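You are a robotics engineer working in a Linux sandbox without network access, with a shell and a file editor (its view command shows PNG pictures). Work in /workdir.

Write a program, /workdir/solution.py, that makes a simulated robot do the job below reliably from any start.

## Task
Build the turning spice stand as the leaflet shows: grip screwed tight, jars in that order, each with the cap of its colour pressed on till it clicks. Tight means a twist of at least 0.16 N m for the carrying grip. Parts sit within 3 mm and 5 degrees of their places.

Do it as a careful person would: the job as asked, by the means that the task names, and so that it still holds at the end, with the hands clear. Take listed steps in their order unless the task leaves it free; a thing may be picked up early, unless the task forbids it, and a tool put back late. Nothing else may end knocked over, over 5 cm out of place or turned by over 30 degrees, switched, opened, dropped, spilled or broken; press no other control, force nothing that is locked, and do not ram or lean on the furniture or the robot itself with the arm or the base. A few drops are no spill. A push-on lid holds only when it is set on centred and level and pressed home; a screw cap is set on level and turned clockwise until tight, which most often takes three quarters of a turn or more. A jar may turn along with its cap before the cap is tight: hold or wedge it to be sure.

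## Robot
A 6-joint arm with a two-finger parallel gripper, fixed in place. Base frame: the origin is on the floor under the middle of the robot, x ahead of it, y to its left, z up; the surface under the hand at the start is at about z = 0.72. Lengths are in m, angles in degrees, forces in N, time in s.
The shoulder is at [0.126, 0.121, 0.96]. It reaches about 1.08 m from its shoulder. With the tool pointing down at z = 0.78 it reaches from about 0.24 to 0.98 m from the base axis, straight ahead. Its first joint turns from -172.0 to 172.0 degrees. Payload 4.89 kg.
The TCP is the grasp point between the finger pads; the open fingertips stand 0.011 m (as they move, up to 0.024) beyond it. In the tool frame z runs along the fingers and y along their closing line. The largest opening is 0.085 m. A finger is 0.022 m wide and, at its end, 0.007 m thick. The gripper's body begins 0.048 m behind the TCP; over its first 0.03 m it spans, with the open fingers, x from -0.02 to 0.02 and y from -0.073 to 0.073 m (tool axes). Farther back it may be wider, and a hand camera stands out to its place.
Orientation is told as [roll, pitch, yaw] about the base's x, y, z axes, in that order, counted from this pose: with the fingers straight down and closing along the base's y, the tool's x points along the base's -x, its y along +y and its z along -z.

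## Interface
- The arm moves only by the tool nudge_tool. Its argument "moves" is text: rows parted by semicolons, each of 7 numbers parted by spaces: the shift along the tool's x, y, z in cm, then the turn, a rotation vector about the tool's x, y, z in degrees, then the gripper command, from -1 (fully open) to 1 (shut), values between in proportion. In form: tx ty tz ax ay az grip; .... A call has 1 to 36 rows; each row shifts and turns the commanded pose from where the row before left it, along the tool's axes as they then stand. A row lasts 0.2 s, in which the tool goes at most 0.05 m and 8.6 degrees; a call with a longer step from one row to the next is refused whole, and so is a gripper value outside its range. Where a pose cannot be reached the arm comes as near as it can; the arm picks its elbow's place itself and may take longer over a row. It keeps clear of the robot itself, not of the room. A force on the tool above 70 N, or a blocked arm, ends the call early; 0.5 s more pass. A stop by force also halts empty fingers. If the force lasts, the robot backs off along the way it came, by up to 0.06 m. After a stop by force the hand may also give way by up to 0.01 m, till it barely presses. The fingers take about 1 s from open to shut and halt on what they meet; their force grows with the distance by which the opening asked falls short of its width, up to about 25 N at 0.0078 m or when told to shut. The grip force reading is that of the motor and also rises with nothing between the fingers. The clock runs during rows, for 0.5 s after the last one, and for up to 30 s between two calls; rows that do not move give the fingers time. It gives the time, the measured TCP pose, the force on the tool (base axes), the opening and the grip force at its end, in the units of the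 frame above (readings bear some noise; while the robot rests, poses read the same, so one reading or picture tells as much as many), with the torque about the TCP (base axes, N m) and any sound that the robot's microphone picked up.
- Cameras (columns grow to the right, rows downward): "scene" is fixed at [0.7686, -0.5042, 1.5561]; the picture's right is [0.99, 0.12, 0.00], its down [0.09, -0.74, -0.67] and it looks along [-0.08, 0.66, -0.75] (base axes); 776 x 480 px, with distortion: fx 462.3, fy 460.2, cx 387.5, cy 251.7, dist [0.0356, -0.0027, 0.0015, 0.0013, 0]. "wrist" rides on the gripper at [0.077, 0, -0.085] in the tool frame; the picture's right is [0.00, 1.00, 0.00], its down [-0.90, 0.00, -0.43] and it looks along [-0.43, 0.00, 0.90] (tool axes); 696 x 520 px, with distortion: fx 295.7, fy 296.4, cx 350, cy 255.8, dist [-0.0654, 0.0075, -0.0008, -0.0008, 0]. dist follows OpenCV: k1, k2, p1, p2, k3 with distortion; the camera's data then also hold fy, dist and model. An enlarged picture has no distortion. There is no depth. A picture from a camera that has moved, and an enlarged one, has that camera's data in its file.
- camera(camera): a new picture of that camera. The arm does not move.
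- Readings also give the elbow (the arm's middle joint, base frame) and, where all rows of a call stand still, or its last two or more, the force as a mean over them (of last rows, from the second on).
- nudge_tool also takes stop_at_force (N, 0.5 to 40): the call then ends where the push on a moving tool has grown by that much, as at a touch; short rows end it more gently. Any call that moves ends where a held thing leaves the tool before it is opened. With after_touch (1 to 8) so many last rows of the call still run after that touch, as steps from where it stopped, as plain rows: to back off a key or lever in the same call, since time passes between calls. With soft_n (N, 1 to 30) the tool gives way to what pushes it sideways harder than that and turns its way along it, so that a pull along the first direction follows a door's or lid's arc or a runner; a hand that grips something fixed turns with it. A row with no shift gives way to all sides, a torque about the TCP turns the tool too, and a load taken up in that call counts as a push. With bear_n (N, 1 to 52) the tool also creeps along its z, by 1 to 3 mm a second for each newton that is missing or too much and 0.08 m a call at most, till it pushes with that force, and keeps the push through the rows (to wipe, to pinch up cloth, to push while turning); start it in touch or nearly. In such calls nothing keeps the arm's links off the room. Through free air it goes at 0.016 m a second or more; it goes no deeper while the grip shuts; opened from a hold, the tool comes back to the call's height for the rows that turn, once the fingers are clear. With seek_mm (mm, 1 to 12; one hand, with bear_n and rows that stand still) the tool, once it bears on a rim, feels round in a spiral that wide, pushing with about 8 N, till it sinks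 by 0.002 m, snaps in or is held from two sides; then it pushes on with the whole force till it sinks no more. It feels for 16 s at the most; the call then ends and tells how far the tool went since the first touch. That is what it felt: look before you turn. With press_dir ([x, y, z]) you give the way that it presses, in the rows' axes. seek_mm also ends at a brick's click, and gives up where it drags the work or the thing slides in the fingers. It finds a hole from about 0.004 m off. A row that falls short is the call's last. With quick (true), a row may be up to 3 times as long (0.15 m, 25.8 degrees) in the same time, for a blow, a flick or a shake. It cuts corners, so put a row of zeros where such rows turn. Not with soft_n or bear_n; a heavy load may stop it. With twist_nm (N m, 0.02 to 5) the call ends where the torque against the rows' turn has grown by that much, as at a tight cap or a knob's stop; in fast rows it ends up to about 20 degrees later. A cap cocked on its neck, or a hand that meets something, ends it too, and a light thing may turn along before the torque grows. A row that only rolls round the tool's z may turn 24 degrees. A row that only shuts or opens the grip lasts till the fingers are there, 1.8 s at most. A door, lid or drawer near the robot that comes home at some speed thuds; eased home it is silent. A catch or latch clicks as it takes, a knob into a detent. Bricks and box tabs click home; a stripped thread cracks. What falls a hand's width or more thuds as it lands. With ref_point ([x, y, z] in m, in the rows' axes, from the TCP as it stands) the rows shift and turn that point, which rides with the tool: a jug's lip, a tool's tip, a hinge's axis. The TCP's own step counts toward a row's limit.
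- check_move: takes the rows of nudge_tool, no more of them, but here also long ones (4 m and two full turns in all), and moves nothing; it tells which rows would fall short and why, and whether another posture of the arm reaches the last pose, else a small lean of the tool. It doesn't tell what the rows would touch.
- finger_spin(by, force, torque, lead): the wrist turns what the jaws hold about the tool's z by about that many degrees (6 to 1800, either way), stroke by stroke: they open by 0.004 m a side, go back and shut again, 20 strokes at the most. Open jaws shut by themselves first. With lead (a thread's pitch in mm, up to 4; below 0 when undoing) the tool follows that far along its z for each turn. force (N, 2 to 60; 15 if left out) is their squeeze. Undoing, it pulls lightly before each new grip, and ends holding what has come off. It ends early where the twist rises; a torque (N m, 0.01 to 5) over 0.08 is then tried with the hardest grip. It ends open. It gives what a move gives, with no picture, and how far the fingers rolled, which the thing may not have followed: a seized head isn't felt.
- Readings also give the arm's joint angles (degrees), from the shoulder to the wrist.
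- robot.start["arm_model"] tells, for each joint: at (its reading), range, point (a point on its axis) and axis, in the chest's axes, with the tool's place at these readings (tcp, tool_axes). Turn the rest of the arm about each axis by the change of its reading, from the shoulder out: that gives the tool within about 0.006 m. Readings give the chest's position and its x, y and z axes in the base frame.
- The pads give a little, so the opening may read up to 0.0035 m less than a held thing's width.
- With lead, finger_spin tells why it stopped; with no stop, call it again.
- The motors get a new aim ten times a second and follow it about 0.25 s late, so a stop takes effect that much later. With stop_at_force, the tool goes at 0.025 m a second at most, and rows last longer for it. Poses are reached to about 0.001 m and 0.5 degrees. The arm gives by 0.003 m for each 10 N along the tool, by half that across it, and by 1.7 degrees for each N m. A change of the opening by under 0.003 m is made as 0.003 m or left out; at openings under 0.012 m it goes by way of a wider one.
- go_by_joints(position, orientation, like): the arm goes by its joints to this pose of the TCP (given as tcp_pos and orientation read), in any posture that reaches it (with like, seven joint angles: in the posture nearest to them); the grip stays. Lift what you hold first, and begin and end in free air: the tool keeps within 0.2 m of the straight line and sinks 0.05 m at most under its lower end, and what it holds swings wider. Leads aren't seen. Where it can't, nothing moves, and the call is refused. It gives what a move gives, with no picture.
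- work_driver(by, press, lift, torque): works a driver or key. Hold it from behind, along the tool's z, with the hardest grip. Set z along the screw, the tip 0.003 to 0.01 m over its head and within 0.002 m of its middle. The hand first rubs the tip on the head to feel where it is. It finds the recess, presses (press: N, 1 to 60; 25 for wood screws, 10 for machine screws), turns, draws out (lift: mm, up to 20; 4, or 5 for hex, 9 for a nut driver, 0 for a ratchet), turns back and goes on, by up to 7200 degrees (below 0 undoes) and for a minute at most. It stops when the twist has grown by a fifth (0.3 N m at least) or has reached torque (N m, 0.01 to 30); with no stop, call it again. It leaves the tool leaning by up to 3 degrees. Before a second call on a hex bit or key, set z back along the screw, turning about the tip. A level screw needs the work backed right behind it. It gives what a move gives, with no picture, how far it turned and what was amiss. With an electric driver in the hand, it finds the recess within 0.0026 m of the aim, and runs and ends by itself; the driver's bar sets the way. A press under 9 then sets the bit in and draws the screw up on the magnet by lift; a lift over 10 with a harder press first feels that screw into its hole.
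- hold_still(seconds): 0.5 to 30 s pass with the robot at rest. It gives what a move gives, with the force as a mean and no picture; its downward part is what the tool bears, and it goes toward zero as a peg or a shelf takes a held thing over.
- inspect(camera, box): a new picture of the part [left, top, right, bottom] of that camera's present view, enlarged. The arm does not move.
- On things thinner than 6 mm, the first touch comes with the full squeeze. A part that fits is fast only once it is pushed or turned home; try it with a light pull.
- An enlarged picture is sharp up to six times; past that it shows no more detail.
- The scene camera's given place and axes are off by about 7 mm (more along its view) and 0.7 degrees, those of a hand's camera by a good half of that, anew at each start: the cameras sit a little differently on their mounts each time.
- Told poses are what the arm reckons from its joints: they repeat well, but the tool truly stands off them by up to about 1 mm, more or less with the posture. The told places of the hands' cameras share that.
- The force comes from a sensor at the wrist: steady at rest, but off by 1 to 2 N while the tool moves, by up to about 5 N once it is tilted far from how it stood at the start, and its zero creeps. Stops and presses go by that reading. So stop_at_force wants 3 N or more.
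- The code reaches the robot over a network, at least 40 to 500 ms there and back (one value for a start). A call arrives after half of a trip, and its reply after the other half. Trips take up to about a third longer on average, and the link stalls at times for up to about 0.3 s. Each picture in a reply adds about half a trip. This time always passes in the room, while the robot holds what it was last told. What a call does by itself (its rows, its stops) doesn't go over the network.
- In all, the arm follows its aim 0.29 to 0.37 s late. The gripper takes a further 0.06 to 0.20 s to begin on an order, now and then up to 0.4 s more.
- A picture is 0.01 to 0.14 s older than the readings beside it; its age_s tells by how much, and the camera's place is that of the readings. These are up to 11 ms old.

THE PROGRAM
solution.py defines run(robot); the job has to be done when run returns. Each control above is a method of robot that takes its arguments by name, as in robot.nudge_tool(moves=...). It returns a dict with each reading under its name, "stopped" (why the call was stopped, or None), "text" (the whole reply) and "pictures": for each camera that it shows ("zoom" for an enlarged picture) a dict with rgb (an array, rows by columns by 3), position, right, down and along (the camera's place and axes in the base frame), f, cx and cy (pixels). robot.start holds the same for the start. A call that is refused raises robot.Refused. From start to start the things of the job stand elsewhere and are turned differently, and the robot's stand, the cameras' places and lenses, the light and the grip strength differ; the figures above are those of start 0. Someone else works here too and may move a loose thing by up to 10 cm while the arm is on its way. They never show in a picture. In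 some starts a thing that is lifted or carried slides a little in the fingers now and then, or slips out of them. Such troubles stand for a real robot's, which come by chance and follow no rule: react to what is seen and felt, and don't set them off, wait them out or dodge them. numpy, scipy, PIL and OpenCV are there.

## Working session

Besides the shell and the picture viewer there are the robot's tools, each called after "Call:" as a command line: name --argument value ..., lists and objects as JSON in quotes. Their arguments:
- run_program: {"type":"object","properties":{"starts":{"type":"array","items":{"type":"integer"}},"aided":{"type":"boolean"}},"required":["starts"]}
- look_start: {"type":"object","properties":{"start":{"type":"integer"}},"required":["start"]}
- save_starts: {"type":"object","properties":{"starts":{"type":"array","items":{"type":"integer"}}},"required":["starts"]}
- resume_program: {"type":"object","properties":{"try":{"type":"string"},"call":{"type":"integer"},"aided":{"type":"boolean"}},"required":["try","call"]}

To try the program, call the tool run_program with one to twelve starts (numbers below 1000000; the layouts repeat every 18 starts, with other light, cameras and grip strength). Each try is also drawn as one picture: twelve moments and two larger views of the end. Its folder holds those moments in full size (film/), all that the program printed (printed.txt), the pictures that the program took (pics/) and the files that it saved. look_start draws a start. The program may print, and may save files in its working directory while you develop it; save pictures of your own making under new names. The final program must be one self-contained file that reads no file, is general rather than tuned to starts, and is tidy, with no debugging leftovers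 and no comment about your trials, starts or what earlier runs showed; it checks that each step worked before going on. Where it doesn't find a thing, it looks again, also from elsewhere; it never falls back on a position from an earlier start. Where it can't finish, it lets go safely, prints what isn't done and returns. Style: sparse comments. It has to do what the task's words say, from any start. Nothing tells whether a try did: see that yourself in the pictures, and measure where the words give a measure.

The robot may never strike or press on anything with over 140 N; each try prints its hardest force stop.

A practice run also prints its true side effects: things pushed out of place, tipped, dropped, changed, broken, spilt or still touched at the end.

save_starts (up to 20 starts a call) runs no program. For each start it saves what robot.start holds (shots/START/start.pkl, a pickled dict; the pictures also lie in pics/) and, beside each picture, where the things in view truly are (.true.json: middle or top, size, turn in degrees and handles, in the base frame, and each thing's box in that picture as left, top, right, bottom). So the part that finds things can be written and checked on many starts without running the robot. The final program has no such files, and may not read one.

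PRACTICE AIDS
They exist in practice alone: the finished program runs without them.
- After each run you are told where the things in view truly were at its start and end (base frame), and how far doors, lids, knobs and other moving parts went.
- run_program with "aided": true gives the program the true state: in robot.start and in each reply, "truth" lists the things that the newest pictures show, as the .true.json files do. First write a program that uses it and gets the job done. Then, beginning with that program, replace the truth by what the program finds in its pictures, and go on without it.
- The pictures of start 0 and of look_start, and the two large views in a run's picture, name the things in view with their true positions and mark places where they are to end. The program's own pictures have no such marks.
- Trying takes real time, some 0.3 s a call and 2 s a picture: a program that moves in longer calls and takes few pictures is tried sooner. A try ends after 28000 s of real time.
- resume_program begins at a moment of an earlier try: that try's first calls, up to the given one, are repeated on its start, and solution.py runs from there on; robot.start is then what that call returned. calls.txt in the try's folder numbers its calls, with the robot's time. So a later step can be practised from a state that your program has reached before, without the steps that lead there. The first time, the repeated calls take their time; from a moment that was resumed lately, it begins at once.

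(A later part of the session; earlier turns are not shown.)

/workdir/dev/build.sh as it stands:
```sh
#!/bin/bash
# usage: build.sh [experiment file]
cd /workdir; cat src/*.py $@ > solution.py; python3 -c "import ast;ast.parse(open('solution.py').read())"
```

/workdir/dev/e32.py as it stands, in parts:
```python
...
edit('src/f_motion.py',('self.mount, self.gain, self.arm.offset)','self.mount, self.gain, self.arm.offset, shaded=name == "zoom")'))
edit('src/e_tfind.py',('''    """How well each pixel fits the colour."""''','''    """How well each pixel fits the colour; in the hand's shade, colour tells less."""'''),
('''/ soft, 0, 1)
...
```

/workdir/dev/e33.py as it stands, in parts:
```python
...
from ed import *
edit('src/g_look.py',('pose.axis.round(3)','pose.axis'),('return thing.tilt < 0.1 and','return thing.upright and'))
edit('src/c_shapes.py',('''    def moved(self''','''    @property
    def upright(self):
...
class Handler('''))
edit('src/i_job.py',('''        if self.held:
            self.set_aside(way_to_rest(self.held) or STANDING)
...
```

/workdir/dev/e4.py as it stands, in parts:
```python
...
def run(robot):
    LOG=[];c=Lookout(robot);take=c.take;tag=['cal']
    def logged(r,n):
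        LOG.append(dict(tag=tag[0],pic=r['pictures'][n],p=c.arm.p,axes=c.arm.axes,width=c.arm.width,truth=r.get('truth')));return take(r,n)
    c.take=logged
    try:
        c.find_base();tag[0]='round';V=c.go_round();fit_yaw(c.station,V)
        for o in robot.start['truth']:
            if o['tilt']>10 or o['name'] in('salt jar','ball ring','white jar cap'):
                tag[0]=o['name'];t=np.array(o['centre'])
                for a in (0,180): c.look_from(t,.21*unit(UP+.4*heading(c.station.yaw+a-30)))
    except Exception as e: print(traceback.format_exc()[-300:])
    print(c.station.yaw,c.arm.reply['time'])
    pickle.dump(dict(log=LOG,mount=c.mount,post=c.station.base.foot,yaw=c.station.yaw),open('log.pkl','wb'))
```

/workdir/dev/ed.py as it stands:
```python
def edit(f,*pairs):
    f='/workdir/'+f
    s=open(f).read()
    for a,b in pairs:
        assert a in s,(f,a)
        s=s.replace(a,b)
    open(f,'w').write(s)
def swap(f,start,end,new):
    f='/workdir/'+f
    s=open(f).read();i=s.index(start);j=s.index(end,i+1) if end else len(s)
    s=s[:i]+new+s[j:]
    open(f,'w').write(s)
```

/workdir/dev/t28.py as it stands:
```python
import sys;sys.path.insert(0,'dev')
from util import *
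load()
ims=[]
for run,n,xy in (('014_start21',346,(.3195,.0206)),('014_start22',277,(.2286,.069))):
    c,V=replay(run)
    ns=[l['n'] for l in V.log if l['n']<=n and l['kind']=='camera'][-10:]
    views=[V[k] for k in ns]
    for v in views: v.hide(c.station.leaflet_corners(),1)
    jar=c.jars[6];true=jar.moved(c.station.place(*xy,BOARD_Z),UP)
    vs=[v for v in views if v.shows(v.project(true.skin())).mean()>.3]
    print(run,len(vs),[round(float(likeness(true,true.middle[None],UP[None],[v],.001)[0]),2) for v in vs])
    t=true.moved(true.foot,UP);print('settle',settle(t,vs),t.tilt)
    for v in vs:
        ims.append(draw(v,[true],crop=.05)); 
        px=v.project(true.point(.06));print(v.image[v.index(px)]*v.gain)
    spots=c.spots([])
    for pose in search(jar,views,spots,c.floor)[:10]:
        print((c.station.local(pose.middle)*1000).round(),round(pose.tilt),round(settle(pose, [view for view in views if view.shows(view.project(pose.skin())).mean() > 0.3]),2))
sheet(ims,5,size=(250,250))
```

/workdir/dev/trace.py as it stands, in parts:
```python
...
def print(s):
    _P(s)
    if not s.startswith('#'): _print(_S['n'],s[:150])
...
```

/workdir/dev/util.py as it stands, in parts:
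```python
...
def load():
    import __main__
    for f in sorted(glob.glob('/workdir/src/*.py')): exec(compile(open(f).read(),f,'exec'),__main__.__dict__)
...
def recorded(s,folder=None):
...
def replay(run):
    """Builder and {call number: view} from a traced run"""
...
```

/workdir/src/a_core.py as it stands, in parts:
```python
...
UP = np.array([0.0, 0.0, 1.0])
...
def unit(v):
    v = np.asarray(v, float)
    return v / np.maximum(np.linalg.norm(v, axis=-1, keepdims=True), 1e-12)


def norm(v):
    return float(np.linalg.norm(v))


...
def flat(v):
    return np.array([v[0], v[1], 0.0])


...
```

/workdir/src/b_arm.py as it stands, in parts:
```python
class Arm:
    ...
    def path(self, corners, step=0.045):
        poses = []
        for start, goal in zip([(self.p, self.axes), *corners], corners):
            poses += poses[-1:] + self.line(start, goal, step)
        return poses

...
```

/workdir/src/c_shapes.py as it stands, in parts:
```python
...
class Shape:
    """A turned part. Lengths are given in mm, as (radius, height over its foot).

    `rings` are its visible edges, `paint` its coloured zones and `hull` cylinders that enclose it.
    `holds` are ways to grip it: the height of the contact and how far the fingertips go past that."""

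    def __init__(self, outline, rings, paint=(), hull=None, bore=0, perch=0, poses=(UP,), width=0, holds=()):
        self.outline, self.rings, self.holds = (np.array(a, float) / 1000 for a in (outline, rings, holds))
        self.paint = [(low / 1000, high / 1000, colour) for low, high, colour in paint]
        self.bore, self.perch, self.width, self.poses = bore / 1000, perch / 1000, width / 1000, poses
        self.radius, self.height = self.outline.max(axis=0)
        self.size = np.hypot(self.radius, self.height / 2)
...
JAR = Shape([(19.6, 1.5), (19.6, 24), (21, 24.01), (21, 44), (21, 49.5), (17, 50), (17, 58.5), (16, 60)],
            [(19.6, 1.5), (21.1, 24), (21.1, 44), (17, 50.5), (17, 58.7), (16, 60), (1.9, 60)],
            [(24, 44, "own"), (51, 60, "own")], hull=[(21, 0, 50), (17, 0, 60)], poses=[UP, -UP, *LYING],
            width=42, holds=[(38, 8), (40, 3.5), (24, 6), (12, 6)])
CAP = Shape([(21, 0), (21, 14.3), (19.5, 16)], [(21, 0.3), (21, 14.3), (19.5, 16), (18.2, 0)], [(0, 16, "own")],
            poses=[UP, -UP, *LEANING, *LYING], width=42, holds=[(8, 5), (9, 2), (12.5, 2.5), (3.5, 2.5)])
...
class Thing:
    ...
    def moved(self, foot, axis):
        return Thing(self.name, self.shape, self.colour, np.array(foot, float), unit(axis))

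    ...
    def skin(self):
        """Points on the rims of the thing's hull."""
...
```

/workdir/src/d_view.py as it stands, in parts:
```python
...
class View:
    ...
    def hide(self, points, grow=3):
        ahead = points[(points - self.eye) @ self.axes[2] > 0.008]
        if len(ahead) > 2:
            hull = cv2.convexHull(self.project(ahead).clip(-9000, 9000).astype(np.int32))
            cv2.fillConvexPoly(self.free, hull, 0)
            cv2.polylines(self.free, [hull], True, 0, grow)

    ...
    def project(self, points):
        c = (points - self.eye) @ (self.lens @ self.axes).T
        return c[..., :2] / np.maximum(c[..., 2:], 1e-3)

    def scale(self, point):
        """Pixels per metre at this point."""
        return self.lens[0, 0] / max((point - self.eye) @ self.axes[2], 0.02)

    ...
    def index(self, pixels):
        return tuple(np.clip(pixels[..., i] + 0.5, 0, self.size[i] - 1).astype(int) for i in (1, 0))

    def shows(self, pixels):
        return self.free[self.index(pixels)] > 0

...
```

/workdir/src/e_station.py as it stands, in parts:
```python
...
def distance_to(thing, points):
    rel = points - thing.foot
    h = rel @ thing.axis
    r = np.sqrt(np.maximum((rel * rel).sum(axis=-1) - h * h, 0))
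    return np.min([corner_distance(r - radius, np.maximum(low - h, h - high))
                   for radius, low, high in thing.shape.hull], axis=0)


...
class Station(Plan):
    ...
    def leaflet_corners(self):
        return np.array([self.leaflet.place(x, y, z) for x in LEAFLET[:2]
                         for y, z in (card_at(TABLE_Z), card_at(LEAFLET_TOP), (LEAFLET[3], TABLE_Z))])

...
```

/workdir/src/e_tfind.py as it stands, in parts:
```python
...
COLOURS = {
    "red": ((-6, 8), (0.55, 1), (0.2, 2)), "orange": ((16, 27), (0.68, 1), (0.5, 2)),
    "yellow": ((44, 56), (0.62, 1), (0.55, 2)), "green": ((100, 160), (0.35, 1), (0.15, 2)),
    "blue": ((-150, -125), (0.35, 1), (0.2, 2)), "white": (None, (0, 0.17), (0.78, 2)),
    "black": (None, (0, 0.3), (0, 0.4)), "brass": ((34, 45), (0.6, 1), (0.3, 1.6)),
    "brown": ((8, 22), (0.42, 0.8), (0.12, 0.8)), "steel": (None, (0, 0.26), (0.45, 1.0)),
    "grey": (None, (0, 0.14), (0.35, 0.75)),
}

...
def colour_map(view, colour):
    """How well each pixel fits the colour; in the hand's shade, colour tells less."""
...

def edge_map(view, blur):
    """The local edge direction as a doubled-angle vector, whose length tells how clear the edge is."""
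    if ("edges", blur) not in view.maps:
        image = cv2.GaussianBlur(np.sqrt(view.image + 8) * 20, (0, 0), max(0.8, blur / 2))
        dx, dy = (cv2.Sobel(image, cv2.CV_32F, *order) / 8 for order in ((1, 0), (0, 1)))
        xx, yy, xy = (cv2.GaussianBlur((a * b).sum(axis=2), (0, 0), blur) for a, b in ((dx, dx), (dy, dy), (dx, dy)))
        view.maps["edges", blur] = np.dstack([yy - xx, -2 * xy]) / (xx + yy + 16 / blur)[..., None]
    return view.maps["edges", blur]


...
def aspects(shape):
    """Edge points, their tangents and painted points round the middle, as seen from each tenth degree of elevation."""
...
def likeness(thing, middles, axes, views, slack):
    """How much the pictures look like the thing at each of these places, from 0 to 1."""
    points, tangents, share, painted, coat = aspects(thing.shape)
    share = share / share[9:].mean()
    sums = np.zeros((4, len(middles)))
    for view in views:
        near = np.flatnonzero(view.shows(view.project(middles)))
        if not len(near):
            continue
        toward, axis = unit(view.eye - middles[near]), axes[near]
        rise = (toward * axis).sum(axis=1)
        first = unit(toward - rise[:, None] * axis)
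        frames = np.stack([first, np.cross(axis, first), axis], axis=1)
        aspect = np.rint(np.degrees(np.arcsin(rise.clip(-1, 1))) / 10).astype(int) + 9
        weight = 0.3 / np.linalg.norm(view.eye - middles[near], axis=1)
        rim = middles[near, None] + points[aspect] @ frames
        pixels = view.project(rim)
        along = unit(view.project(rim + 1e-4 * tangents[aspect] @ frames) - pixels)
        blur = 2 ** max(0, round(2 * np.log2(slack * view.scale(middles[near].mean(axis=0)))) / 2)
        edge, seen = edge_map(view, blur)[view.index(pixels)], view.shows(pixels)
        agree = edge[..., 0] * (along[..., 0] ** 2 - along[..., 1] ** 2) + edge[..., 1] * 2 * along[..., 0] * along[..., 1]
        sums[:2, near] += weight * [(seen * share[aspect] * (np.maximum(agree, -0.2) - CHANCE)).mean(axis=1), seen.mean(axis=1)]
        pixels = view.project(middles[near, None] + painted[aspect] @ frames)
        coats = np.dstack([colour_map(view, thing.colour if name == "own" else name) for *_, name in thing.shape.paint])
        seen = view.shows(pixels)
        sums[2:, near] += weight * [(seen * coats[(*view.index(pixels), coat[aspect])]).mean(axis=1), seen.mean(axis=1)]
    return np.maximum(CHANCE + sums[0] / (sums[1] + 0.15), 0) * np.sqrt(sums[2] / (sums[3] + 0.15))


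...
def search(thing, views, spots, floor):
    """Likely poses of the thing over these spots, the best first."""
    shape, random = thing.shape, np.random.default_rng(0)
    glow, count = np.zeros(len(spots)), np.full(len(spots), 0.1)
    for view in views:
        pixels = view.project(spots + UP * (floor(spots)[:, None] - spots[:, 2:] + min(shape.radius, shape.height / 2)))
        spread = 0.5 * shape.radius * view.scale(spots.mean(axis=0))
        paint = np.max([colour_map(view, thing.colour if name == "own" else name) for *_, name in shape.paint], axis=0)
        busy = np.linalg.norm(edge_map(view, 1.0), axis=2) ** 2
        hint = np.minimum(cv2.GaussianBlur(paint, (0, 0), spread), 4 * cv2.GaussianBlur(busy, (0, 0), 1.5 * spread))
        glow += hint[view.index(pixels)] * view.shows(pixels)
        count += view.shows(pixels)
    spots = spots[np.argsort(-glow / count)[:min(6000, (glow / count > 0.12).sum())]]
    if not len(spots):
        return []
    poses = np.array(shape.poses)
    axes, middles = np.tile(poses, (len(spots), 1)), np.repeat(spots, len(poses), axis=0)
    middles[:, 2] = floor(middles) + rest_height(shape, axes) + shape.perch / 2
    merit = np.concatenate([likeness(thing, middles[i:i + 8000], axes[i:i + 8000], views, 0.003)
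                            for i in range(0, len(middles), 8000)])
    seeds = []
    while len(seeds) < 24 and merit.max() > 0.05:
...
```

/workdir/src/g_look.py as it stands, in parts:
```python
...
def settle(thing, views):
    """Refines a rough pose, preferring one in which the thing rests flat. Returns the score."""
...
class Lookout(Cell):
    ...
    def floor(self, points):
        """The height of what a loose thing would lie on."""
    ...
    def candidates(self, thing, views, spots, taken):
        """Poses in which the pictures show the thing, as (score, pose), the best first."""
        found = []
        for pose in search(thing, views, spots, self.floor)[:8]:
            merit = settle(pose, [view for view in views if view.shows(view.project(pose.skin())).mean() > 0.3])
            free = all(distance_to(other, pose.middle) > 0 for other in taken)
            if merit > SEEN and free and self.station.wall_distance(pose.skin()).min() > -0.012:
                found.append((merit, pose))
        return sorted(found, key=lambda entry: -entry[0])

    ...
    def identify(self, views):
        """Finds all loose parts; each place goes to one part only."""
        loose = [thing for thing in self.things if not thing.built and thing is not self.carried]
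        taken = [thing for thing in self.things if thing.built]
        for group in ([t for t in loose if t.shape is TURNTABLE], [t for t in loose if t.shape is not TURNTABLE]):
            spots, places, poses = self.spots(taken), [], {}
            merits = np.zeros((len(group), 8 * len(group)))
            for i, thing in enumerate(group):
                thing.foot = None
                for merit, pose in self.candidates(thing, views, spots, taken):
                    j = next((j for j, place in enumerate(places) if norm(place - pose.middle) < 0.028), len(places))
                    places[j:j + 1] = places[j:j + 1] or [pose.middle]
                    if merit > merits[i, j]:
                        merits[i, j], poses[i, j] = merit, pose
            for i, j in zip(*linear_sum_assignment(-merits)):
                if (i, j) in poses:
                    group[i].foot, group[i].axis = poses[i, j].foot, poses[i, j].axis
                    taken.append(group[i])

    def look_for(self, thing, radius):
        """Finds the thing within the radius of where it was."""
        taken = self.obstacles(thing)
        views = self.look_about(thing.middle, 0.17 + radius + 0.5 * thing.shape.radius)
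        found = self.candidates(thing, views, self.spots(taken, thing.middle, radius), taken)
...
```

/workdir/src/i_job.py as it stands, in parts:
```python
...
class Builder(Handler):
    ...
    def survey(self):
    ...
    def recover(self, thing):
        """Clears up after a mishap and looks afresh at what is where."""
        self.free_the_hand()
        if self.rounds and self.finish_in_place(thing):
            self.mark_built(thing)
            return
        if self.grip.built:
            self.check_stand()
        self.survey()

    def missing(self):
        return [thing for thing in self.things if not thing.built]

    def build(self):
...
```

View /workdir/dev/a.png

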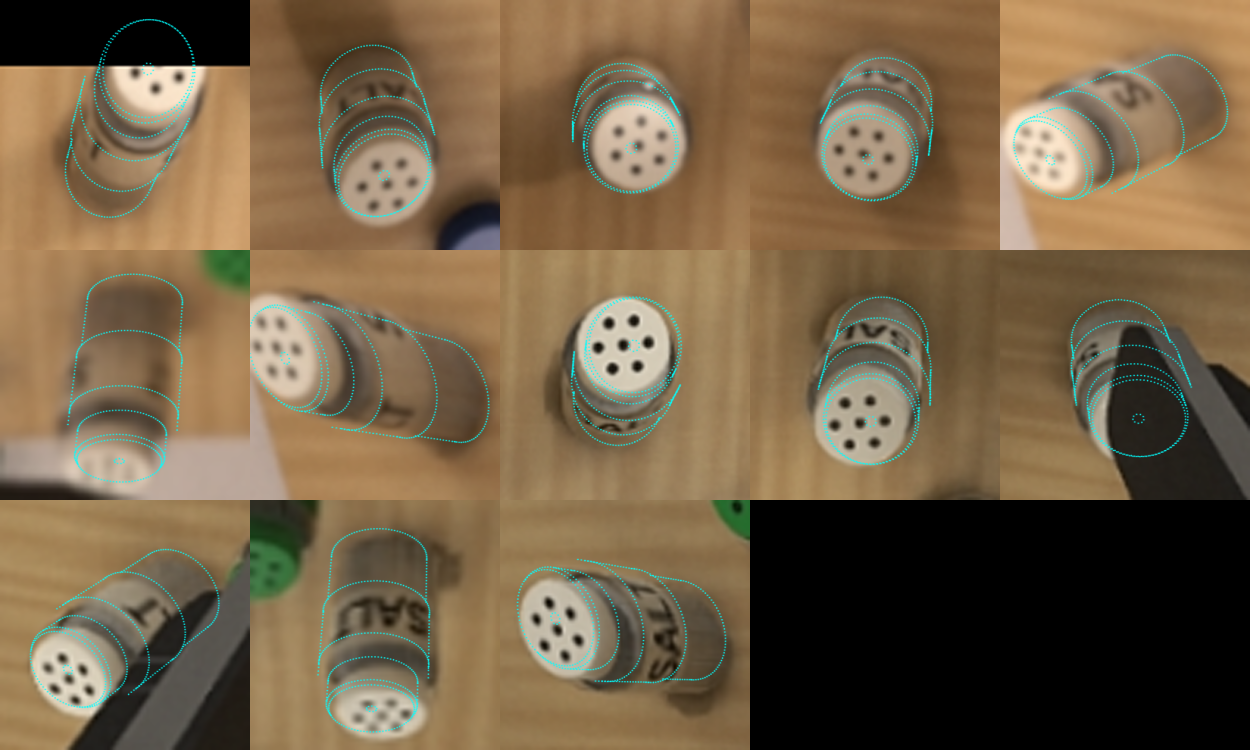

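```bash
cd /workdir && cat dev/t13.py; cat dev/par.sh; cat > dev/t29.py <<'EOF'
import sys;sys.path.insert(0,'dev')
from util import *
load()
for s in range(0,18):
    c,G,T=recorded(s)
    o=[o for o in T if o['name']=='salt jar'][0]
    if o['tilt']>1: continue
    true=c.jars[6].moved(np.array(o['centre'])-.03*UP,UP);L=[];Tp=[]
    points, tangents, share, painted, coat = aspects(JAR)
    for v in G['round']:
        rgb = cv2.GaussianBlur(v.image, (0, 0), 0.8) * v.gain.astype(np.float32);hsv=cv2.cvtColor(rgb, cv2.COLOR_RGB2HSV)
        toward=unit(v.eye-true.middle);first=unit(flat(toward));fr=np.array([first,np.cross(UP,first),UP]);a=int(round(np.degrees(np.arcsin(toward[2]))/10))+9
        px=v.project(true.middle+painted[a]@fr);ok=v.shows(px)
        L+=list(hsv[v.index(px)][ok&(coat[a]==0)]);Tp+=list(hsv[v.index(px)][ok&(coat[a]==1)])
    L,Tp=np.array(L),np.array(Tp)
    vs=[v for v in G['round'] if v.shows(v.project(true.skin())).mean()>.3]
    print(s,len(L),len(Tp),'label sat',np.percentile(L[:,1],[25,50,75]).round(2),'val',np.percentile(L[:,2],[25,50,75]).round(2),'top sat',np.percentile(Tp[:,1],[25,50,75]).round(2),'val',np.percentile(Tp[:,2],[25,50,75]).round(2),round(settle(true,vs),2))
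EOF
python3 dev/t29.py; nproc
```

```text
from util import *;load()
import sys,time
for s in map(int,sys.argv[1:]):
    c,G,TR=recorded(s);t0=time.time();c.identify(G['round']);line=[]
    for t in c.things:
        key='bearing washer' if t.shape is WASHER else t.name.replace(' cap',' jar cap')
        tr=[o for o in TR if o['name']==key]
        if t.foot is None: line.append(t.name+' MISSING');continue
        if tr:
            d,o=min((norm(t.middle-o['centre'])*1000,o['tilt']) for o in tr)
            if d>3 or abs(t.tilt-o)>5: line.append(f'{t.name} {o} {d:.1f}mm {t.tilt-o:.0f}')
        elif t.tilt>.1: line.append(f'({t.name} tilt {t.tilt:.0f} edge {outside(c.station.local(t.middle),BOARD)*1000:.0f})')
    pickle.dump([(t.foot,t.axis) for t in c.things],open(f'dev/found{s}.pkl','wb'))
    print(s,f'{time.time()-t0:.0f}s','; '.join(line),flush=True)
#!/bin/bash
export OMP_NUM_THREADS=1 OPENBLAS_NUM_THREADS=1; cd /workdir
python3 $1 0 1 2 3 4 5 6 7 8 > dev/o1.txt 2>&1 &
python3 $1 9 10 11 12 13 14 15 16 17 > dev/o2.txt 2>&1; wait; cat dev/o1.txt dev/o2.txt | grep -v '^[0-9]* *$'
0 53 50 label sat [0.09 0.16 0.25] val [0.6  0.68 0.81] top sat [0.05 0.06 0.1 ] val [0.83 0.93 1.08] 0.58
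1 33 39 label sat [0.02 0.04 0.2 ] val [0.57 0.88 0.99] top sat [0.03 0.04 0.05] val [0.81 1.08 1.31] 0.66
3 57 53 label sat [0.15 0.24 0.29] val [0.52 0.68 0.77] top sat [0.08 0.11 0.16] val [0.62 0.79 0.92] 0.54
4 54 50 label sat [0.19 0.27 0.33] val [0.63 0.7  0.78] top sat [0.03 0.04 0.1 ] val [0.87 1.14 1.27] 0.55
5 34 39 label sat [0.07 0.1  0.19] val [0.68 0.88 1.21] top sat [0.03 0.04 0.08] val [0.8  1.08 1.21] 0.66
6 27 26 label sat [0.15 0.25 0.28] val [0.6  0.65 0.74] top sat [0.08 0.1  0.17] val [0.71 0.8  0.98] 0.52
7 45 51 label sat [0.05 0.09 0.19] val [0.65 0.75 0.99] top sat [0.03 0.04 0.07] val [0.89 1.07 1.18] 0.6
8 65 63 label sat [0.07 0.21 0.28] val [0.64 0.71 0.8 ] top sat [0.03 0.04 0.07] val [0.77 0.95 1.12] 0.53
10 46 46 label sat [0.11 0.23 0.31] val [0.6  0.69 0.89] top sat [0.04 0.04 0.11] val [0.89 1.13 1.23] 0.58
11 54 51 label sat [0.08 0.18 0.23] val [0.69 0.81 1.01] top sat [0.03 0.05 0.07] val [0.92 1.11 1.24] 0.54
12 68 63 label sat [0.08 0.16 0.26] val [0.67 0.78 0.97] top sat [0.02 0.03 0.08] val [0.9  1.11 1.21] 0.55
14 51 50 label sat [0.04 0.08 0.1 ] val [0.79 0.99 1.13] top sat [0.03 0.04 0.07] val [0.97 1.18 1.28] 0.65
15 65 59 label sat [0.13 0.22 0.3 ] val [0.68 0.79 0.92] top sat [0.04 0.06 0.1 ] val [0.84 1.09 1.23] 0.63
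16 66 62 label sat [0.08 0.21 0.26] val [0.65 0.8  1.  ] top sat [0.04 0.06 0.09] val [0.8  0.96 1.15] 0.5
17 55 62 label sat [0.12 0.23 0.28] val [0.6  0.69 0.77] top sat [0.03 0.06 0.13] val [0.72 0.86 1.15] 0.61
2
```

```bash
cd /workdir && cat > dev/e.py <<'EOF'
import sys;sys.path.insert(0,'/workdir/dev')
from ed import *
edit('src/c_shapes.py',('[(24, 44, "own"), (51, 60, "own")]','[(24, 44, "own label"), (51, 60, "own")]'))
edit('src/e_tfind.py',
('''    "grey": (None, (0, 0.14), (0.35, 0.75)),
''','''    "grey": (None, (0, 0.14), (0.35, 0.75)), "white label": (None, (0, 0.26), (0.6, 2)),
'''),
('''def edge_map(view, blur):''','''def paint_maps(view, thing):
    """The colour map of each painted zone of the thing."""
    names = [name.replace("own", str(thing.colour)) for *_, name in thing.shape.paint]
    return np.dstack([colour_map(view, name if name in COLOURS else thing.colour) for name in names])


def edge_map(view, blur):'''),
('''        coats = np.dstack([colour_map(view, thing.colour if name == "own" else name) for *_, name in thing.shape.paint])
        seen = view.shows(pixels)
        sums[2:, near] += weight * [(seen * coats[(*view.index(pixels), coat[aspect])]).mean(axis=1), seen.mean(axis=1)]
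''','''        painted_so, seen = paint_maps(view, thing)[(*view.index(pixels), coat[aspect])], view.shows(pixels)
        sums[2:, near] += weight * [(seen * painted_so).mean(axis=1), seen.mean(axis=1)]
'''),
('''    glow, count = np.zeros(len(spots)), np.full(len(spots), 0.1)
    for view in views:
        pixels = view.project(spots + UP * (floor(spots)[:, None] - spots[:, 2:] + min(shape.radius, shape.height / 2)))
        spread = 0.5 * shape.radius * view.scale(spots.mean(axis=0))
        paint = np.max([colour_map(view, thing.colour if name == "own" else name) for *_, name in shape.paint], axis=0)
        busy = np.linalg.norm(edge_map(view, 1.0), axis=2) ** 2
        hint = np.minimum(cv2.GaussianBlur(paint, (0, 0), spread), 4 * cv2.GaussianBlur(busy, (0, 0), 1.5 * spread))
        glow += hint[view.index(pixels)] * view.shows(pixels)
        count += view.shows(pixels)
    spots = spots[np.argsort(-glow / count)[:min(6000, (glow / count > 0.12).sum())]]
''','''    probes = np.array([spots, spots])
    probes[..., 2] = floor(spots) + [[min(shape.radius, shape.height / 2)], [0.8 * shape.height]]
    glow, count = 0.0, 0.1
    for view in views:
        pixels, spread = view.project(probes), 0.5 * shape.radius * view.scale(spots.mean(axis=0))
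        paint, busy = paint_maps(view, thing).max(axis=2), np.linalg.norm(edge_map(view, 1.0), axis=2) ** 2
        hint = np.minimum(cv2.GaussianBlur(paint, (0, 0), spread), 4 * cv2.GaussianBlur(busy, (0, 0), 1.5 * spread))
        glow, count = glow + hint[view.index(pixels)] * view.shows(pixels), count + view.shows(pixels)
    glow = (glow / count).max(axis=0)
    spots = spots[np.argsort(-glow)[:min(8000, (glow > 0.12).sum())]]
'''))
EOF
python3 dev/e.py; sed -i 's/^    spots=c.spots(\[\])/    spots=c.spots([]);import time;t0=time.time()/' dev/t28.py; echo "print(time.time()-t0)" >> dev/t28.py; python3 dev/t28.py | grep -v '^\[[0-9]\.'
```

```text
014_start21 7 [0.31, 0.25, 0.42, 0.46, 0.38, 0.0, 0.36]
settle 0.37507023315896043 8.2776426154535e-06
[322.  17.] 2 0.56
[321.  16.] 179 0.31
[  48. -178.] 164 0.22
[-21. -82.] 99 0.25
[-19. -77.] 168 0.27
[-25. -75.] 170 0.26
[-606.  371.] 84 0.29
[  68. -177.] 97 0.21
[-27. -81.] 100 0.24
[218.   0.] 176 0.23
014_start22 6 [0.42, 0.46, 0.0, 0.4, 0.25, 0.32]
settle 0.43292552958904545 2.2588727439225506e-06
[228.  73.] 2 0.67
[230.  72.] 176 0.36
[-22. -82.] 98 0.35
[-609.  363.] 84 0.32
[-611.  371.] 83 0.27
[-608.  351.] 78 0.25
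[514. 354.] 89 0.3
[522. 365.] 98 0.29
[221. 309.] 91 0.22
[514. 331.] 95 0.29
6.348543405532837
```

```bash
cd /workdir && cat > dev/e.py <<'EOF'
import sys;sys.path.insert(0,'/workdir/dev')
from ed import *
edit('src/g_look.py',
('''        found = []
        for pose in search(thing, views, spots, self.floor)[:8]:
''','''        found, last = [], [] if thing.foot is None else [thing.moved(thing.foot, thing.axis)]
        for pose in search(thing, views, spots, self.floor)[:8] + last:
'''),
('''            merits = np.zeros((len(group), 8 * len(group)))
            for i, thing in enumerate(group):
                thing.foot = None
''','''            merits = np.zeros((len(group), 9 * len(group)))
            for i, thing in enumerate(group):
'''),
('''                    taken.append(group[i])

''','''                    taken.append(group[i])
        for thing in loose:
            if thing not in taken and thing.foot is not None and any(distance_to(t, thing.middle) < 0 for t in taken):
                thing.foot = None

'''),
('''"""Finds all loose parts; each place goes to one part only."""''','''"""Finds all loose parts. Each place goes to one part only; one that is not seen keeps its last, if free."""'''))
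edit('src/i_job.py',
('''        self.survey()

    def missing''','''        self.survey()
        if any(thing.foot is None for thing in self.things):
            self.survey()

    def missing'''))
EOF
python3 dev/e.py; time bash dev/par.sh dev/t13.py
```

```text
Traceback (most recent call last):
  File "/workdir/dev/t13.py", line 4, in <module>
    c,G,TR=recorded(s);t0=time.time();c.identify(G['round']);line=[]
                                      ~~~~~~~~~~^^^^^^^^^^^^
  File "/workdir/src/g_look.py", line 166, in identify
    for merit, pose in self.candidates(thing, views, spots, taken):
                       ~~~~~~~~~~~~~~~^^^^^^^^^^^^^^^^^^^^^^^^^^^^
  File "/workdir/src/g_look.py", line 145, in candidates
    for pose in search(thing, views, spots, self.floor)[:8] + last:
                ~~~~~~^^^^^^^^^^^^^^^^^^^^^^^^^^^^^^^^^
  File "/workdir/src/e_tfind.py", line 125, in search
    paint, busy = paint_maps(view, thing).max(axis=2), np.linalg.norm(edge_map(view, 1.0), axis=2) ** 2
                  ~~~~~~~~~~^^^^^^^^^^^^^
  File "/workdir/src/e_tfind.py", line 43, in paint_maps
    return np.dstack([colour_map(view, name if name in COLOURS else thing.colour) for name in names])
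                      ~~~~~~~~~~^^^^^^^^^^^^^^^^^^^^^^^^^^^^^^^^^^^^^^^^^^^^^^^^^
  File "/workdir/src/e_tfind.py", line 33, in colour_map
    for channel, span, soft in zip((wrap(hue), saturation, value), COLOURS[colour], (6, 0.12, 0.18)):
                                                                   ~~~~~~~^^^^^^^^
KeyError: None
Traceback (most recent call last):
  File "/workdir/dev/t13.py", line 4, in <module>
    c,G,TR=recorded(s);t0=time.time();c.identify(G['round']);line=[]
                                      ~~~~~~~~~~^^^^^^^^^^^^
  File "/workdir/src/g_look.py", line 166, in identify
    for merit, pose in self.candidates(thing, views, spots, taken):
                       ~~~~~~~~~~~~~~~^^^^^^^^^^^^^^^^^^^^^^^^^^^^
  File "/workdir/src/g_look.py", line 145, in candidates
    for pose in search(thing, views, spots, self.floor)[:8] + last:
                ~~~~~~^^^^^^^^^^^^^^^^^^^^^^^^^^^^^^^^^
  File "/workdir/src/e_tfind.py", line 125, in search
    paint, busy = paint_maps(view, thing).max(axis=2), np.linalg.norm(edge_map(view, 1.0), axis=2) ** 2
                  ~~~~~~~~~~^^^^^^^^^^^^^
  File "/workdir/src/e_tfind.py", line 43, in paint_maps
    return np.dstack([colour_map(view, name if name in COLOURS else thing.colour) for name in names])
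                      ~~~~~~~~~~^^^^^^^^^^^^^^^^^^^^^^^^^^^^^^^^^^^^^^^^^^^^^^^^^
  File "/workdir/src/e_tfind.py", line 33, in colour_map
    for channel, span, soft in zip((wrap(hue), saturation, value), COLOURS[colour], (6, 0.12, 0.18)):
                                                                   ~~~~~~~^^^^^^^^
KeyError: None
real	0m11.615s
user	0m21.238s
sys	0m0.902s
```

```bash
cd /workdir && cat > dev/e.py <<'EOF'
import sys;sys.path.insert(0,'/workdir/dev')
from ed import *
edit('src/c_shapes.py',('[(24, 44, "own label"), (51, 60, "own")]','[(24, 44, "{} label"), (51, 60, "{}")]'),('[(0, 16, "own")]','[(0, 16, "{}")]'),
('''`rings` are its visible edges, `paint` its coloured zones and `hull` cylinders that enclose it.''','''`rings` are its visible edges, `paint` its coloured zones ({} for its own colour), `hull` cylinders round it.'''))
edit('src/e_tfind.py',('name.replace("own", str(thing.colour))','name.format(thing.colour)'))
EOF
python3 dev/e.py; grep -n '"own"' src/*.py; time bash dev/par.sh dev/t13.py
```

```text
0 50s 
1 50s 
2 50s (yellow cap tilt 15 edge 17); red cap 20 1.6mm 6
3 47s (orange cap tilt 23 edge 4)
4 40s (blue cap tilt 16 edge 5)
5 49s 
6 43s 
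7 40s toothpick jar 0 3.2mm 2; (green cap tilt 14 edge 20)
8 40s ginger jar 13 4.3mm -7
9 48s salt jar 13 4.8mm -10; (green cap tilt 21 edge 4)
10 51s (blue cap tilt 17 edge 9)
11 48s 
12 52s curry jar 0 2.0mm 5
13 42s 
14 46s (blue cap tilt 23 edge -3)
15 46s brass collar 0 1.4mm 7; (orange cap tilt 21 edge 5)
16 39s carrying grip 97 3.2mm -7; (orange cap tilt 8 edge 16)
17 44s (blue cap tilt 14 edge 4)
real	7m0.374s
user	13m42.811s
sys	0m3.157s
```

```bash
cd /workdir && bash dev/build.sh dev/trace.py
```

```text
(no output)
```

Call:
run_program --starts '[24,25,26,27,28,29,30,31,32,33,34,35]'

```text
start 24: the program ran to its end; ended at 1131 s after 584 calls; force stops 0; side effects: none; picture: runs/015_start24/film.png
truly, at the start (base frame, m): bearing washer middle [0.8, 0.376, 0.742], turned -45.0 degrees; ball ring middle [0.86, 0.316, 0.743], turned -45.0 degrees; bearing washer middle [0.656, 0.536, 0.742], turned -45.0 degrees; turntable middle [0.412, 0.489, 0.748], turned 21.0 degrees; brass collar middle [0.641, 0.635, 0.733], turned -61.0 degrees; salt jar middle [1.096, 0.009, 0.758], turned 124.0 degrees; pepper jar middle [0.822, 0.077, 0.758], turned -81.0 degrees; chilli jar middle [0.928, 0.142, 0.758], turned -45.0 degrees; curry jar middle [0.865, 0.201, 0.758], turned 79.0 degrees; thyme jar middle [0.681, 0.387, 0.758], turned 9.0 degrees; ginger jar middle [0.977, 0.178, 0.758], turned -43.0 degrees; toothpick jar middle [1.049, 0.208, 0.758], turned 15.0 degrees; carrying grip middle [0.581, 0.67, 0.743], turned -98.0 degrees; white jar cap middle [0.957, -0.016, 0.736], turned 35.0 degrees; black jar cap middle [0.575, 0.116, 0.728], turned -35.0 degrees; red jar cap middle [0.804, -0.089, 0.728], turned 94.0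 degrees
truly, at the end (base frame, m): turntable middle [0.715, 0.234, 0.78], turned -26.0 degrees; brass collar middle [0.715, 0.234, 0.808], turned 109.0 degrees; salt jar middle [0.746, 0.168, 0.798], turned -5.0 degrees; pepper jar middle [0.786, 0.217, 0.798], turned -121.0 degrees; chilli jar middle [0.773, 0.28, 0.798], turned -101.0 degrees; curry jar middle [0.716, 0.308, 0.798], turned 8.0 degrees; thyme jar middle [0.657, 0.28, 0.798], turned -41.0 degrees; ginger jar middle [0.643, 0.218, 0.798], turned -128.0 degrees; toothpick jar middle [0.682, 0.168, 0.798], turned -44.0 degrees; carrying grip middle [0.715, 0.234, 0.856], turned 58.0 degrees; white jar cap middle [0.746, 0.168, 0.828], turned 8.0 degrees; black jar cap middle [0.786, 0.217, 0.828], turned -136.0 degrees; red jar cap middle [0.773, 0.28, 0.828], turned 58.0 degrees; yellow jar cap middle [0.716, 0.308, 0.828], turned 52.0 degrees; green jar cap middle [0.658, 0.28, 0.828], turned -71.0 degrees; orange jar cap middle [0.643, 0.218, 0.828], turned 159.0 degrees
584 The spice stand is built.

start 25: the program ran to its end; ended at 1432 s after 638 calls; force stops 0; side effects: none; picture: runs/015_start25/film.png
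truly, at the start (base frame, m): bearing washer middle [0.658, 0.376, 0.742], turned -45.0 degrees; ball ring middle [0.718, 0.316, 0.743], turned -45.0 degrees; bearing washer middle [0.515, 0.536, 0.742], turned -45.0 degrees; turntable middle [0.298, 0.448, 0.748], turned 125.0 degrees; brass collar middle [0.422, 0.596, 0.736], turned -69.0 degrees; salt jar middle [0.877, 0.014, 0.758], turned 49.0 degrees; pepper jar middle [0.988, 0.052, 0.758], turned 129.0 degrees; chilli jar middle [0.949, -0.067, 0.75], turned 163.0 degrees; curry jar middle [0.609, 0.446, 0.758], turned -66.0 degrees; thyme jar middle [0.778, 0.228, 0.758], turned 158.0 degrees; ginger jar middle [0.652, 0.02, 0.758], turned 134.0 degrees; toothpick jar middle [0.955, 0.118, 0.758], turned -118.0 degrees; carrying grip middle [0.354, 0.659, 0.743], turned -159.0 degrees; white jar cap middle [0.768, 0.037, 0.736], turned -115.0 degrees; black jar cap middle [0.426, 0.309, 0.736], turned -161.0 degrees; red jar cap middle [0.674, -0.058, 0.728], turned -118.0 degrees
truly, at the end (base frame, m): turntable middle [0.573, 0.235, 0.78], turned 85.0 degrees; brass collar middle [0.573, 0.235, 0.808], turned -122.0 degrees; salt jar middle [0.613, 0.172, 0.798], turned -17.0 degrees; pepper jar middle [0.646, 0.227, 0.798], turned -100.0 degrees; chilli jar middle [0.624, 0.287, 0.798], turned 132.0 degrees; curry jar middle [0.563, 0.308, 0.798], turned -145.0 degrees; thyme jar middle [0.51, 0.271, 0.798], turned 101.0 degrees; ginger jar middle [0.504, 0.209, 0.798], turned 30.0 degrees; toothpick jar middle [0.549, 0.165, 0.798], turned -165.0 degrees; carrying grip middle [0.573, 0.234, 0.856], turned -144.0 degrees; white jar cap middle [0.613, 0.172, 0.828], turned -142.0 degrees;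 black jar cap middle [0.646, 0.227, 0.828], turned 157.0 degrees; red jar cap middle [0.624, 0.287, 0.828], turned -169.0 degrees; yellow jar cap middle [0.563, 0.308, 0.828], turned -73.0 degrees; green jar cap middle [0.51, 0.271, 0.828], turned 6.0 degrees; orange jar cap middle [0.504, 0.209, 0.828], turned 104.0 degrees
322 Trying again: the arm did not get through (stopped in row 4: the held thing left the tool; the commanded pose is now the measured one).
442 Trying again: the arm did not get through (stopped in row 6: the held thing left the tool; the commanded pose is now the measured one).
638 The spice stand is built.

start 26: the simulator could not run this start; take another

start 27: the program ran to its end; ended at 1282 s after 662 calls; force stops 0; side effects: none; picture: runs/015_start27/film.png
truly, at the start (base frame, m): bearing washer middle [0.729, 0.305, 0.742], turned -45.0 degrees; ball ring middle [0.789, 0.245, 0.743], turned -45.0 degrees; bearing washer middle [0.585, 0.465, 0.742], turned -45.0 degrees; turntable middle [0.362, 0.441, 0.748], turned -41.0 degrees; brass collar middle [0.517, 0.621, 0.733], turned -33.0 degrees; salt jar middle [1.009, -0.111, 0.754], turned -138.0 degrees; pepper jar middle [1.091, -0.066, 0.741], turned 42.0 degrees; chilli jar middle [0.858, 0.088, 0.758], turned -150.0 degrees; curry jar middle [0.883, 0.151, 0.758], turned -45.0 degrees; thyme jar middle [0.833, 0.185, 0.758], turned -45.0 degrees; ginger jar middle [0.882, -0.036, 0.758], turned -50.0 degrees; toothpick jar middle [0.985, 0.104, 0.758], turned 70.0 degrees; carrying grip middle [0.544, 0.575, 0.741], turned 33.0 degrees; white jar cap middle [0.752, -0.035, 0.736], turned 141.0 degrees; black jar cap middle [0.444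, 0.219, 0.736], turned 78.0 degrees; red jar cap middle [0.699, -0.122, 0.728], turned -22.0 degrees
truly, at the end (base frame, m): turntable middle [0.644, 0.163, 0.78], turned -88.0 degrees; brass collar middle [0.644, 0.163, 0.808], turned 109.0 degrees; salt jar middle [0.657, 0.235, 0.798], turned -9.0 degrees; pepper jar middle [0.598, 0.218, 0.798], turned -105.0 degrees; chilli jar middle [0.572, 0.161, 0.798], turned 165.0 degrees; curry jar middle [0.6, 0.104, 0.798], turned -55.0 degrees; thyme jar middle [0.663, 0.091, 0.798], turned -103.0 degrees; ginger jar middle [0.712, 0.133, 0.798], turned 177.0 degrees; toothpick jar middle [0.71, 0.197, 0.798], turned -164.0 degrees; carrying grip middle [0.644, 0.163, 0.856], turned 43.0 degrees; white jar cap middle [0.657, 0.235, 0.828], turned -96.0 degrees; black jar cap middle [0.598, 0.218, 0.828], turned -112.0 degrees; red jar cap middle [0.572, 0.161, 0.828], turned -48.0 degrees; yellow jar cap middle [0.6, 0.104, 0.828], turned 26.0 degrees; green jar cap middle [0.663, 0.091, 0.828], turned 130.0 degrees; orange jar cap middle [0.712, 0.133, 0.828], turned -19.0 degrees
289 Trying again: the arm did not get through (stopped in row 5: the held thing left the tool; the commanded pose is now the measured one).
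662 The spice stand is built.

start 28: the program ran to its end; ended at 1549 s after 743 calls; force stops 0; side effects: none; picture: runs/015_start28/film.png
truly, at the start (base frame, m): bearing washer middle [0.764, 0.482, 0.742], turned -45.0 degrees; ball ring middle [0.824, 0.422, 0.743], turned -45.0 degrees; bearing washer middle [0.621, 0.642, 0.742], turned -45.0 degrees; turntable middle [0.389, 0.502, 0.748], turned 12.0 degrees; brass collar middle [0.479, 0.811, 0.736], turned 131.0 degrees; salt jar middle [0.902, 0.243, 0.758], turned 129.0 degrees; pepper jar middle [0.989, 0.337, 0.758], turned -33.0 degrees; chilli jar middle [1.03, 0.182, 0.758], turned -109.0 degrees; curry jar middle [0.896, 0.323, 0.758], turned 137.0 degrees; thyme jar middle [0.839, 0.301, 0.758], turned -45.0 degrees; ginger jar middle [1.111, 0.08, 0.741], turned -133.0 degrees; toothpick jar middle [1.056, 0.265, 0.758], turned -33.0 degrees; carrying grip middle [0.481, 0.739, 0.743], turned -152.0 degrees; white jar cap middle [0.732, 0.066, 0.728], turned -56.0 degrees; black jar cap middle [0.703, 0.152, 0.733], turned 40.0 degrees; red jar cap middle [0.873, 0.121, 0.736], turned 67.0 degrees
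truly, at the end (base frame, m): turntable middle [0.679, 0.34, 0.78], turned -26.0 degrees; brass collar middle [0.679, 0.34, 0.808], turned -105.0 degrees; salt jar middle [0.751, 0.323, 0.798], turned -16.0 degrees; pepper jar middle [0.737, 0.386, 0.798], turned 85.0 degrees; chilli jar middle [0.68, 0.414, 0.798], turned 100.0 degrees; curry jar middle [0.622, 0.387, 0.798], turned 87.0 degrees; thyme jar middle [0.607, 0.325, 0.798], turned -88.0 degrees; ginger jar middle [0.647, 0.275, 0.798], turned 170.0 degrees; toothpick jar middle [0.711, 0.274, 0.798], turned -97.0 degrees; carrying grip middle [0.679, 0.34, 0.856], turned 18.0 degrees; white jar cap middle [0.751, 0.323, 0.828], turned -85.0 degrees; black jar cap middle [0.737, 0.386, 0.828], turned 58.0 degrees; red jar cap middle [0.68, 0.414, 0.828], turned 16.0 degrees; yellow jar cap middle [0.622, 0.387, 0.828], turned -90.0 degrees; green jar cap middle [0.607, 0.325, 0.828], turned 119.0 degrees; orange jar cap middle [0.647, 0.275, 0.828], turned -14.0 degrees
373 Trying again: the arm did not get through (stopped in row 7: the held thing left the tool; the commanded pose is now the measured one).
460 Trying again: the arm did not get through (stopped in row 4: the held thing left the tool; the commanded pose is now the measured one).
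631 Trying again: the turntable has turned.
743 The spice stand is built.

start 29: the simulator could not run this start; take another

start 30: the simulator could not run this start; take another

start 31: the simulator could not run this start; take another

start 32: the program did not end by itself; ended at 76 s after 48 calls; force stops 0; side effects: none; picture: runs/015_start32/film.png
truly, at the start (base frame, m): bearing washer middle [0.658, 0.376, 0.742], turned -45.0 degrees; ball ring middle [0.718, 0.316, 0.743], turned -45.0 degrees; bearing washer middle [0.515, 0.536, 0.742], turned -45.0 degrees; turntable middle [0.336, 0.446, 0.748], turned -68.0 degrees; brass collar middle [0.373, 0.711, 0.736], turned -2.0 degrees; salt jar middle [0.875, 0.193, 0.758], turned -30.0 degrees; pepper jar middle [0.6, -0.005, 0.75], turned -148.0 degrees; chilli jar middle [0.796, 0.171, 0.758], turned 164.0 degrees; curry jar middle [0.81, 0.271, 0.758], turned 42.0 degrees; thyme jar middle [0.699, 0.15, 0.758], turned -122.0 degrees; ginger jar middle [0.973, 0.057, 0.758], turned 155.0 degrees; toothpick jar middle [0.91, 0.014, 0.758], turned -141.0 degrees; carrying grip middle [0.445, 0.578, 0.743], turned 46.0 degrees; white jar cap middle [0.755, 0.057, 0.736], turned -45.0 degrees; black jar cap middle [0.449, 0.068, 0.728], turned -60.0 degrees; red jar cap middle [0.746, -0.074, 0.736], turned -180.0 degrees
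truly, at the end (base frame, m): bearing washer middle [0.658, 0.376, 0.742], turned -45.0 degrees; ball ring middle [0.718, 0.316, 0.743], turned -45.0 degrees; bearing washer middle [0.515, 0.536, 0.742], turned -45.0 degrees; turntable middle [0.336, 0.446, 0.748], turned -68.0 degrees; brass collar middle [0.373, 0.711, 0.736], turned -2.0 degrees; salt jar middle [0.875, 0.193, 0.758], turned -30.0 degrees; pepper jar middle [0.6, -0.005, 0.75], turned -148.0 degrees; chilli jar middle [0.796, 0.171, 0.758], turned 164.0 degrees; curry jar middle [0.81, 0.271, 0.758], turned 42.0 degrees; thyme jar middle [0.699, 0.15, 0.758], turned -122.0 degrees; ginger jar middle [0.973, 0.057, 0.758], turned 155.0 degrees; toothpick jar middle [0.91, 0.014, 0.758], turned -141.0 degrees; carrying grip middle [0.445, 0.578, 0.743], turned 46.0 degrees; white jar cap middle [0.755, 0.057, 0.736], turned -45.0 degrees; black jar cap middle [0.449, 0.068, 0.728], turned -60.0 degrees; red jar cap middle [0.746, -0.074, 0.736], turned -180.0 degrees

start 33: the simulator could not run this start; take another

start 34: the simulator could not run this start; take another

start 35: the simulator could not run this start; take another
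```

```bash
cd /workdir; ls runs | grep 015; for s in 26 32 33; do echo == $s; ls -la runs/015_start$s 2>/dev/null; tail -5 runs/015_start$s/printed.txt runs/015_start$s/calls.txt runs/015_start$s/trace.txt 2>/dev/null | cut -c1-300; done; free -m; df -h /workdir /tmp; cat /sys/fs/cgroup/memory.max /sys/fs/cgroup/memory.events /sys/fs/cgroup/memory.peak 2>/dev/null; dmesg 2>/dev/null | tail; du -sh runs
```

```text
015_start24
015_start25
015_start26
015_start27
015_start28
015_start29
015_start30
015_start31
015_start32
015_start33
015_start34
015_start35
== 26
total 116
drwxr-xr-x  4 agent agent  4096 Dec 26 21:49 .
drwxr-xr-x 70 agent agent  4096 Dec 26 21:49 ..
drwxr-xr-x  2 agent agent  4096 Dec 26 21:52 .link
drwxr-xr-x  2 agent agent  4096 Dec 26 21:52 pics
-rw-r--r--  1 agent agent     0 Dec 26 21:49 printed.txt
-rw-r--r--  1 agent agent 96715 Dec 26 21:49 solution.py
-rw-r--r--  1 agent agent    97 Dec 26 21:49 trace.txt
== 32
total 1444
drwxr-xr-x  4 agent agent    4096 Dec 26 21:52 .
drwxr-xr-x 70 agent agent    4096 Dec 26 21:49 ..
-rw-r--r--  1 agent agent     932 Jan  1  1970 calls.txt
drwxr-xr-x  2 agent agent    4096 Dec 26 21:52 film
-rw-r--r--  1 agent agent 1355737 Jan  1  1970 film.png
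drwxr-xr-x  2 agent agent    4096 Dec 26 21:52 pics
-rw-r--r--  1 agent agent       0 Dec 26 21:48 printed.txt
-rw-r--r--  1 agent agent   96715 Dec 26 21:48 solution.py
-rw-r--r--  1 agent agent      93 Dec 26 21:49 trace.txt
== 33
total 116
drwxr-xr-x  4 agent agent  4096 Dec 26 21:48 .
drwxr-xr-x 70 agent agent  4096 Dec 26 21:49 ..
drwxr-xr-x  2 agent agent  4096 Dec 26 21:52 .link
drwxr-xr-x  2 agent agent  4096 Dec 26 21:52 pics
-rw-r--r--  1 agent agent     0 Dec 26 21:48 printed.txt
-rw-r--r--  1 agent agent 96715 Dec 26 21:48 solution.py
-rw-r--r--  1 agent agent    97 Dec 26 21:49 trace.txt
               total        used        free      shared  buff/cache   available
Mem:            3984         303        3742          13         124        3681
Swap:              0           0           0
Filesystem      Size  Used Avail Use% Mounted on
/dev/vda        252G  4.0G   78G   5% /
/dev/vda        252G  4.0G   78G   5% /
2.6G	runs
```

```bash
cd /workdir && cat runs/015_start26/trace.txt runs/015_start32/trace.txt; tail -3 runs/015_start32/calls.txt; cat > dev/t30.py <<'EOF'
import sys;sys.path.insert(0,'dev')
from util import *
load()
import resource,time
def rss(t): print(t,resource.getrusage(resource.RUSAGE_SELF).ru_maxrss//1024,'MB',round(time.process_time(),1))
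rss('start')
c,V=replay('015_start24')
ns=[l['n'] for l in V.log if l['n']<=49 and l['kind']=='camera'][-10:]
views=[V[k] for k in ns];rss('views')
for v in views: v.hide(c.station.leaflet_corners(),1)
c.identify(views);rss('identify')
print({k:(m.nbytes//1000,str(m.dtype)) for k,m in views[0].maps.items()},sum(m.nbytes for m in views[0].maps.values())/1e6)
EOF
OMP_NUM_THREADS=1 python3 dev/t30.py
```

```text
[15 20] find_base ([609.8, 340.4, 728.0], [-0.0, -0.0, -0.4], [-1.5, 2.0, 4.0, -5.4, 6.0, -5.1])
[15 20] find_base ([573.3, 234.6, 728.0], [0.0, 0.0, 0.2], [1.4, 3.2, -3.8, 3.2, 0.9, -4.8])
46 72.0 s check_move
47 75.5 s nudge_tool
48 75.9 s camera
start 91 MB 0.5
views 154 MB 0.8
identify 612 MB 50.2
{'grey': (1447, 'float32'), ('edges', 1.0): (2895, 'float32'), ('edges', 2.8284271247461903): (2895, 'float32'), ('edges', 2.0): (2895, 'float32'), ('edges', 1.4142135623730951): (2895, 'float32'), 0.6: (4343, 'float32'), 'steel': (1447, 'float32'), 'brass': (1447, 'float32'), 'brown': (1447, 'float32'), 'blue': (1447, 'float32'), 'orange': (1447, 'float32'), 'green': (1447, 'float32'), 'yellow': (1447, 'float32'), 'red': (1447, 'float32'), 'black': (1447, 'float32'), 'white label': (1447, 'float32'), 'white': (1447, 'float32')} 33.29664
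```

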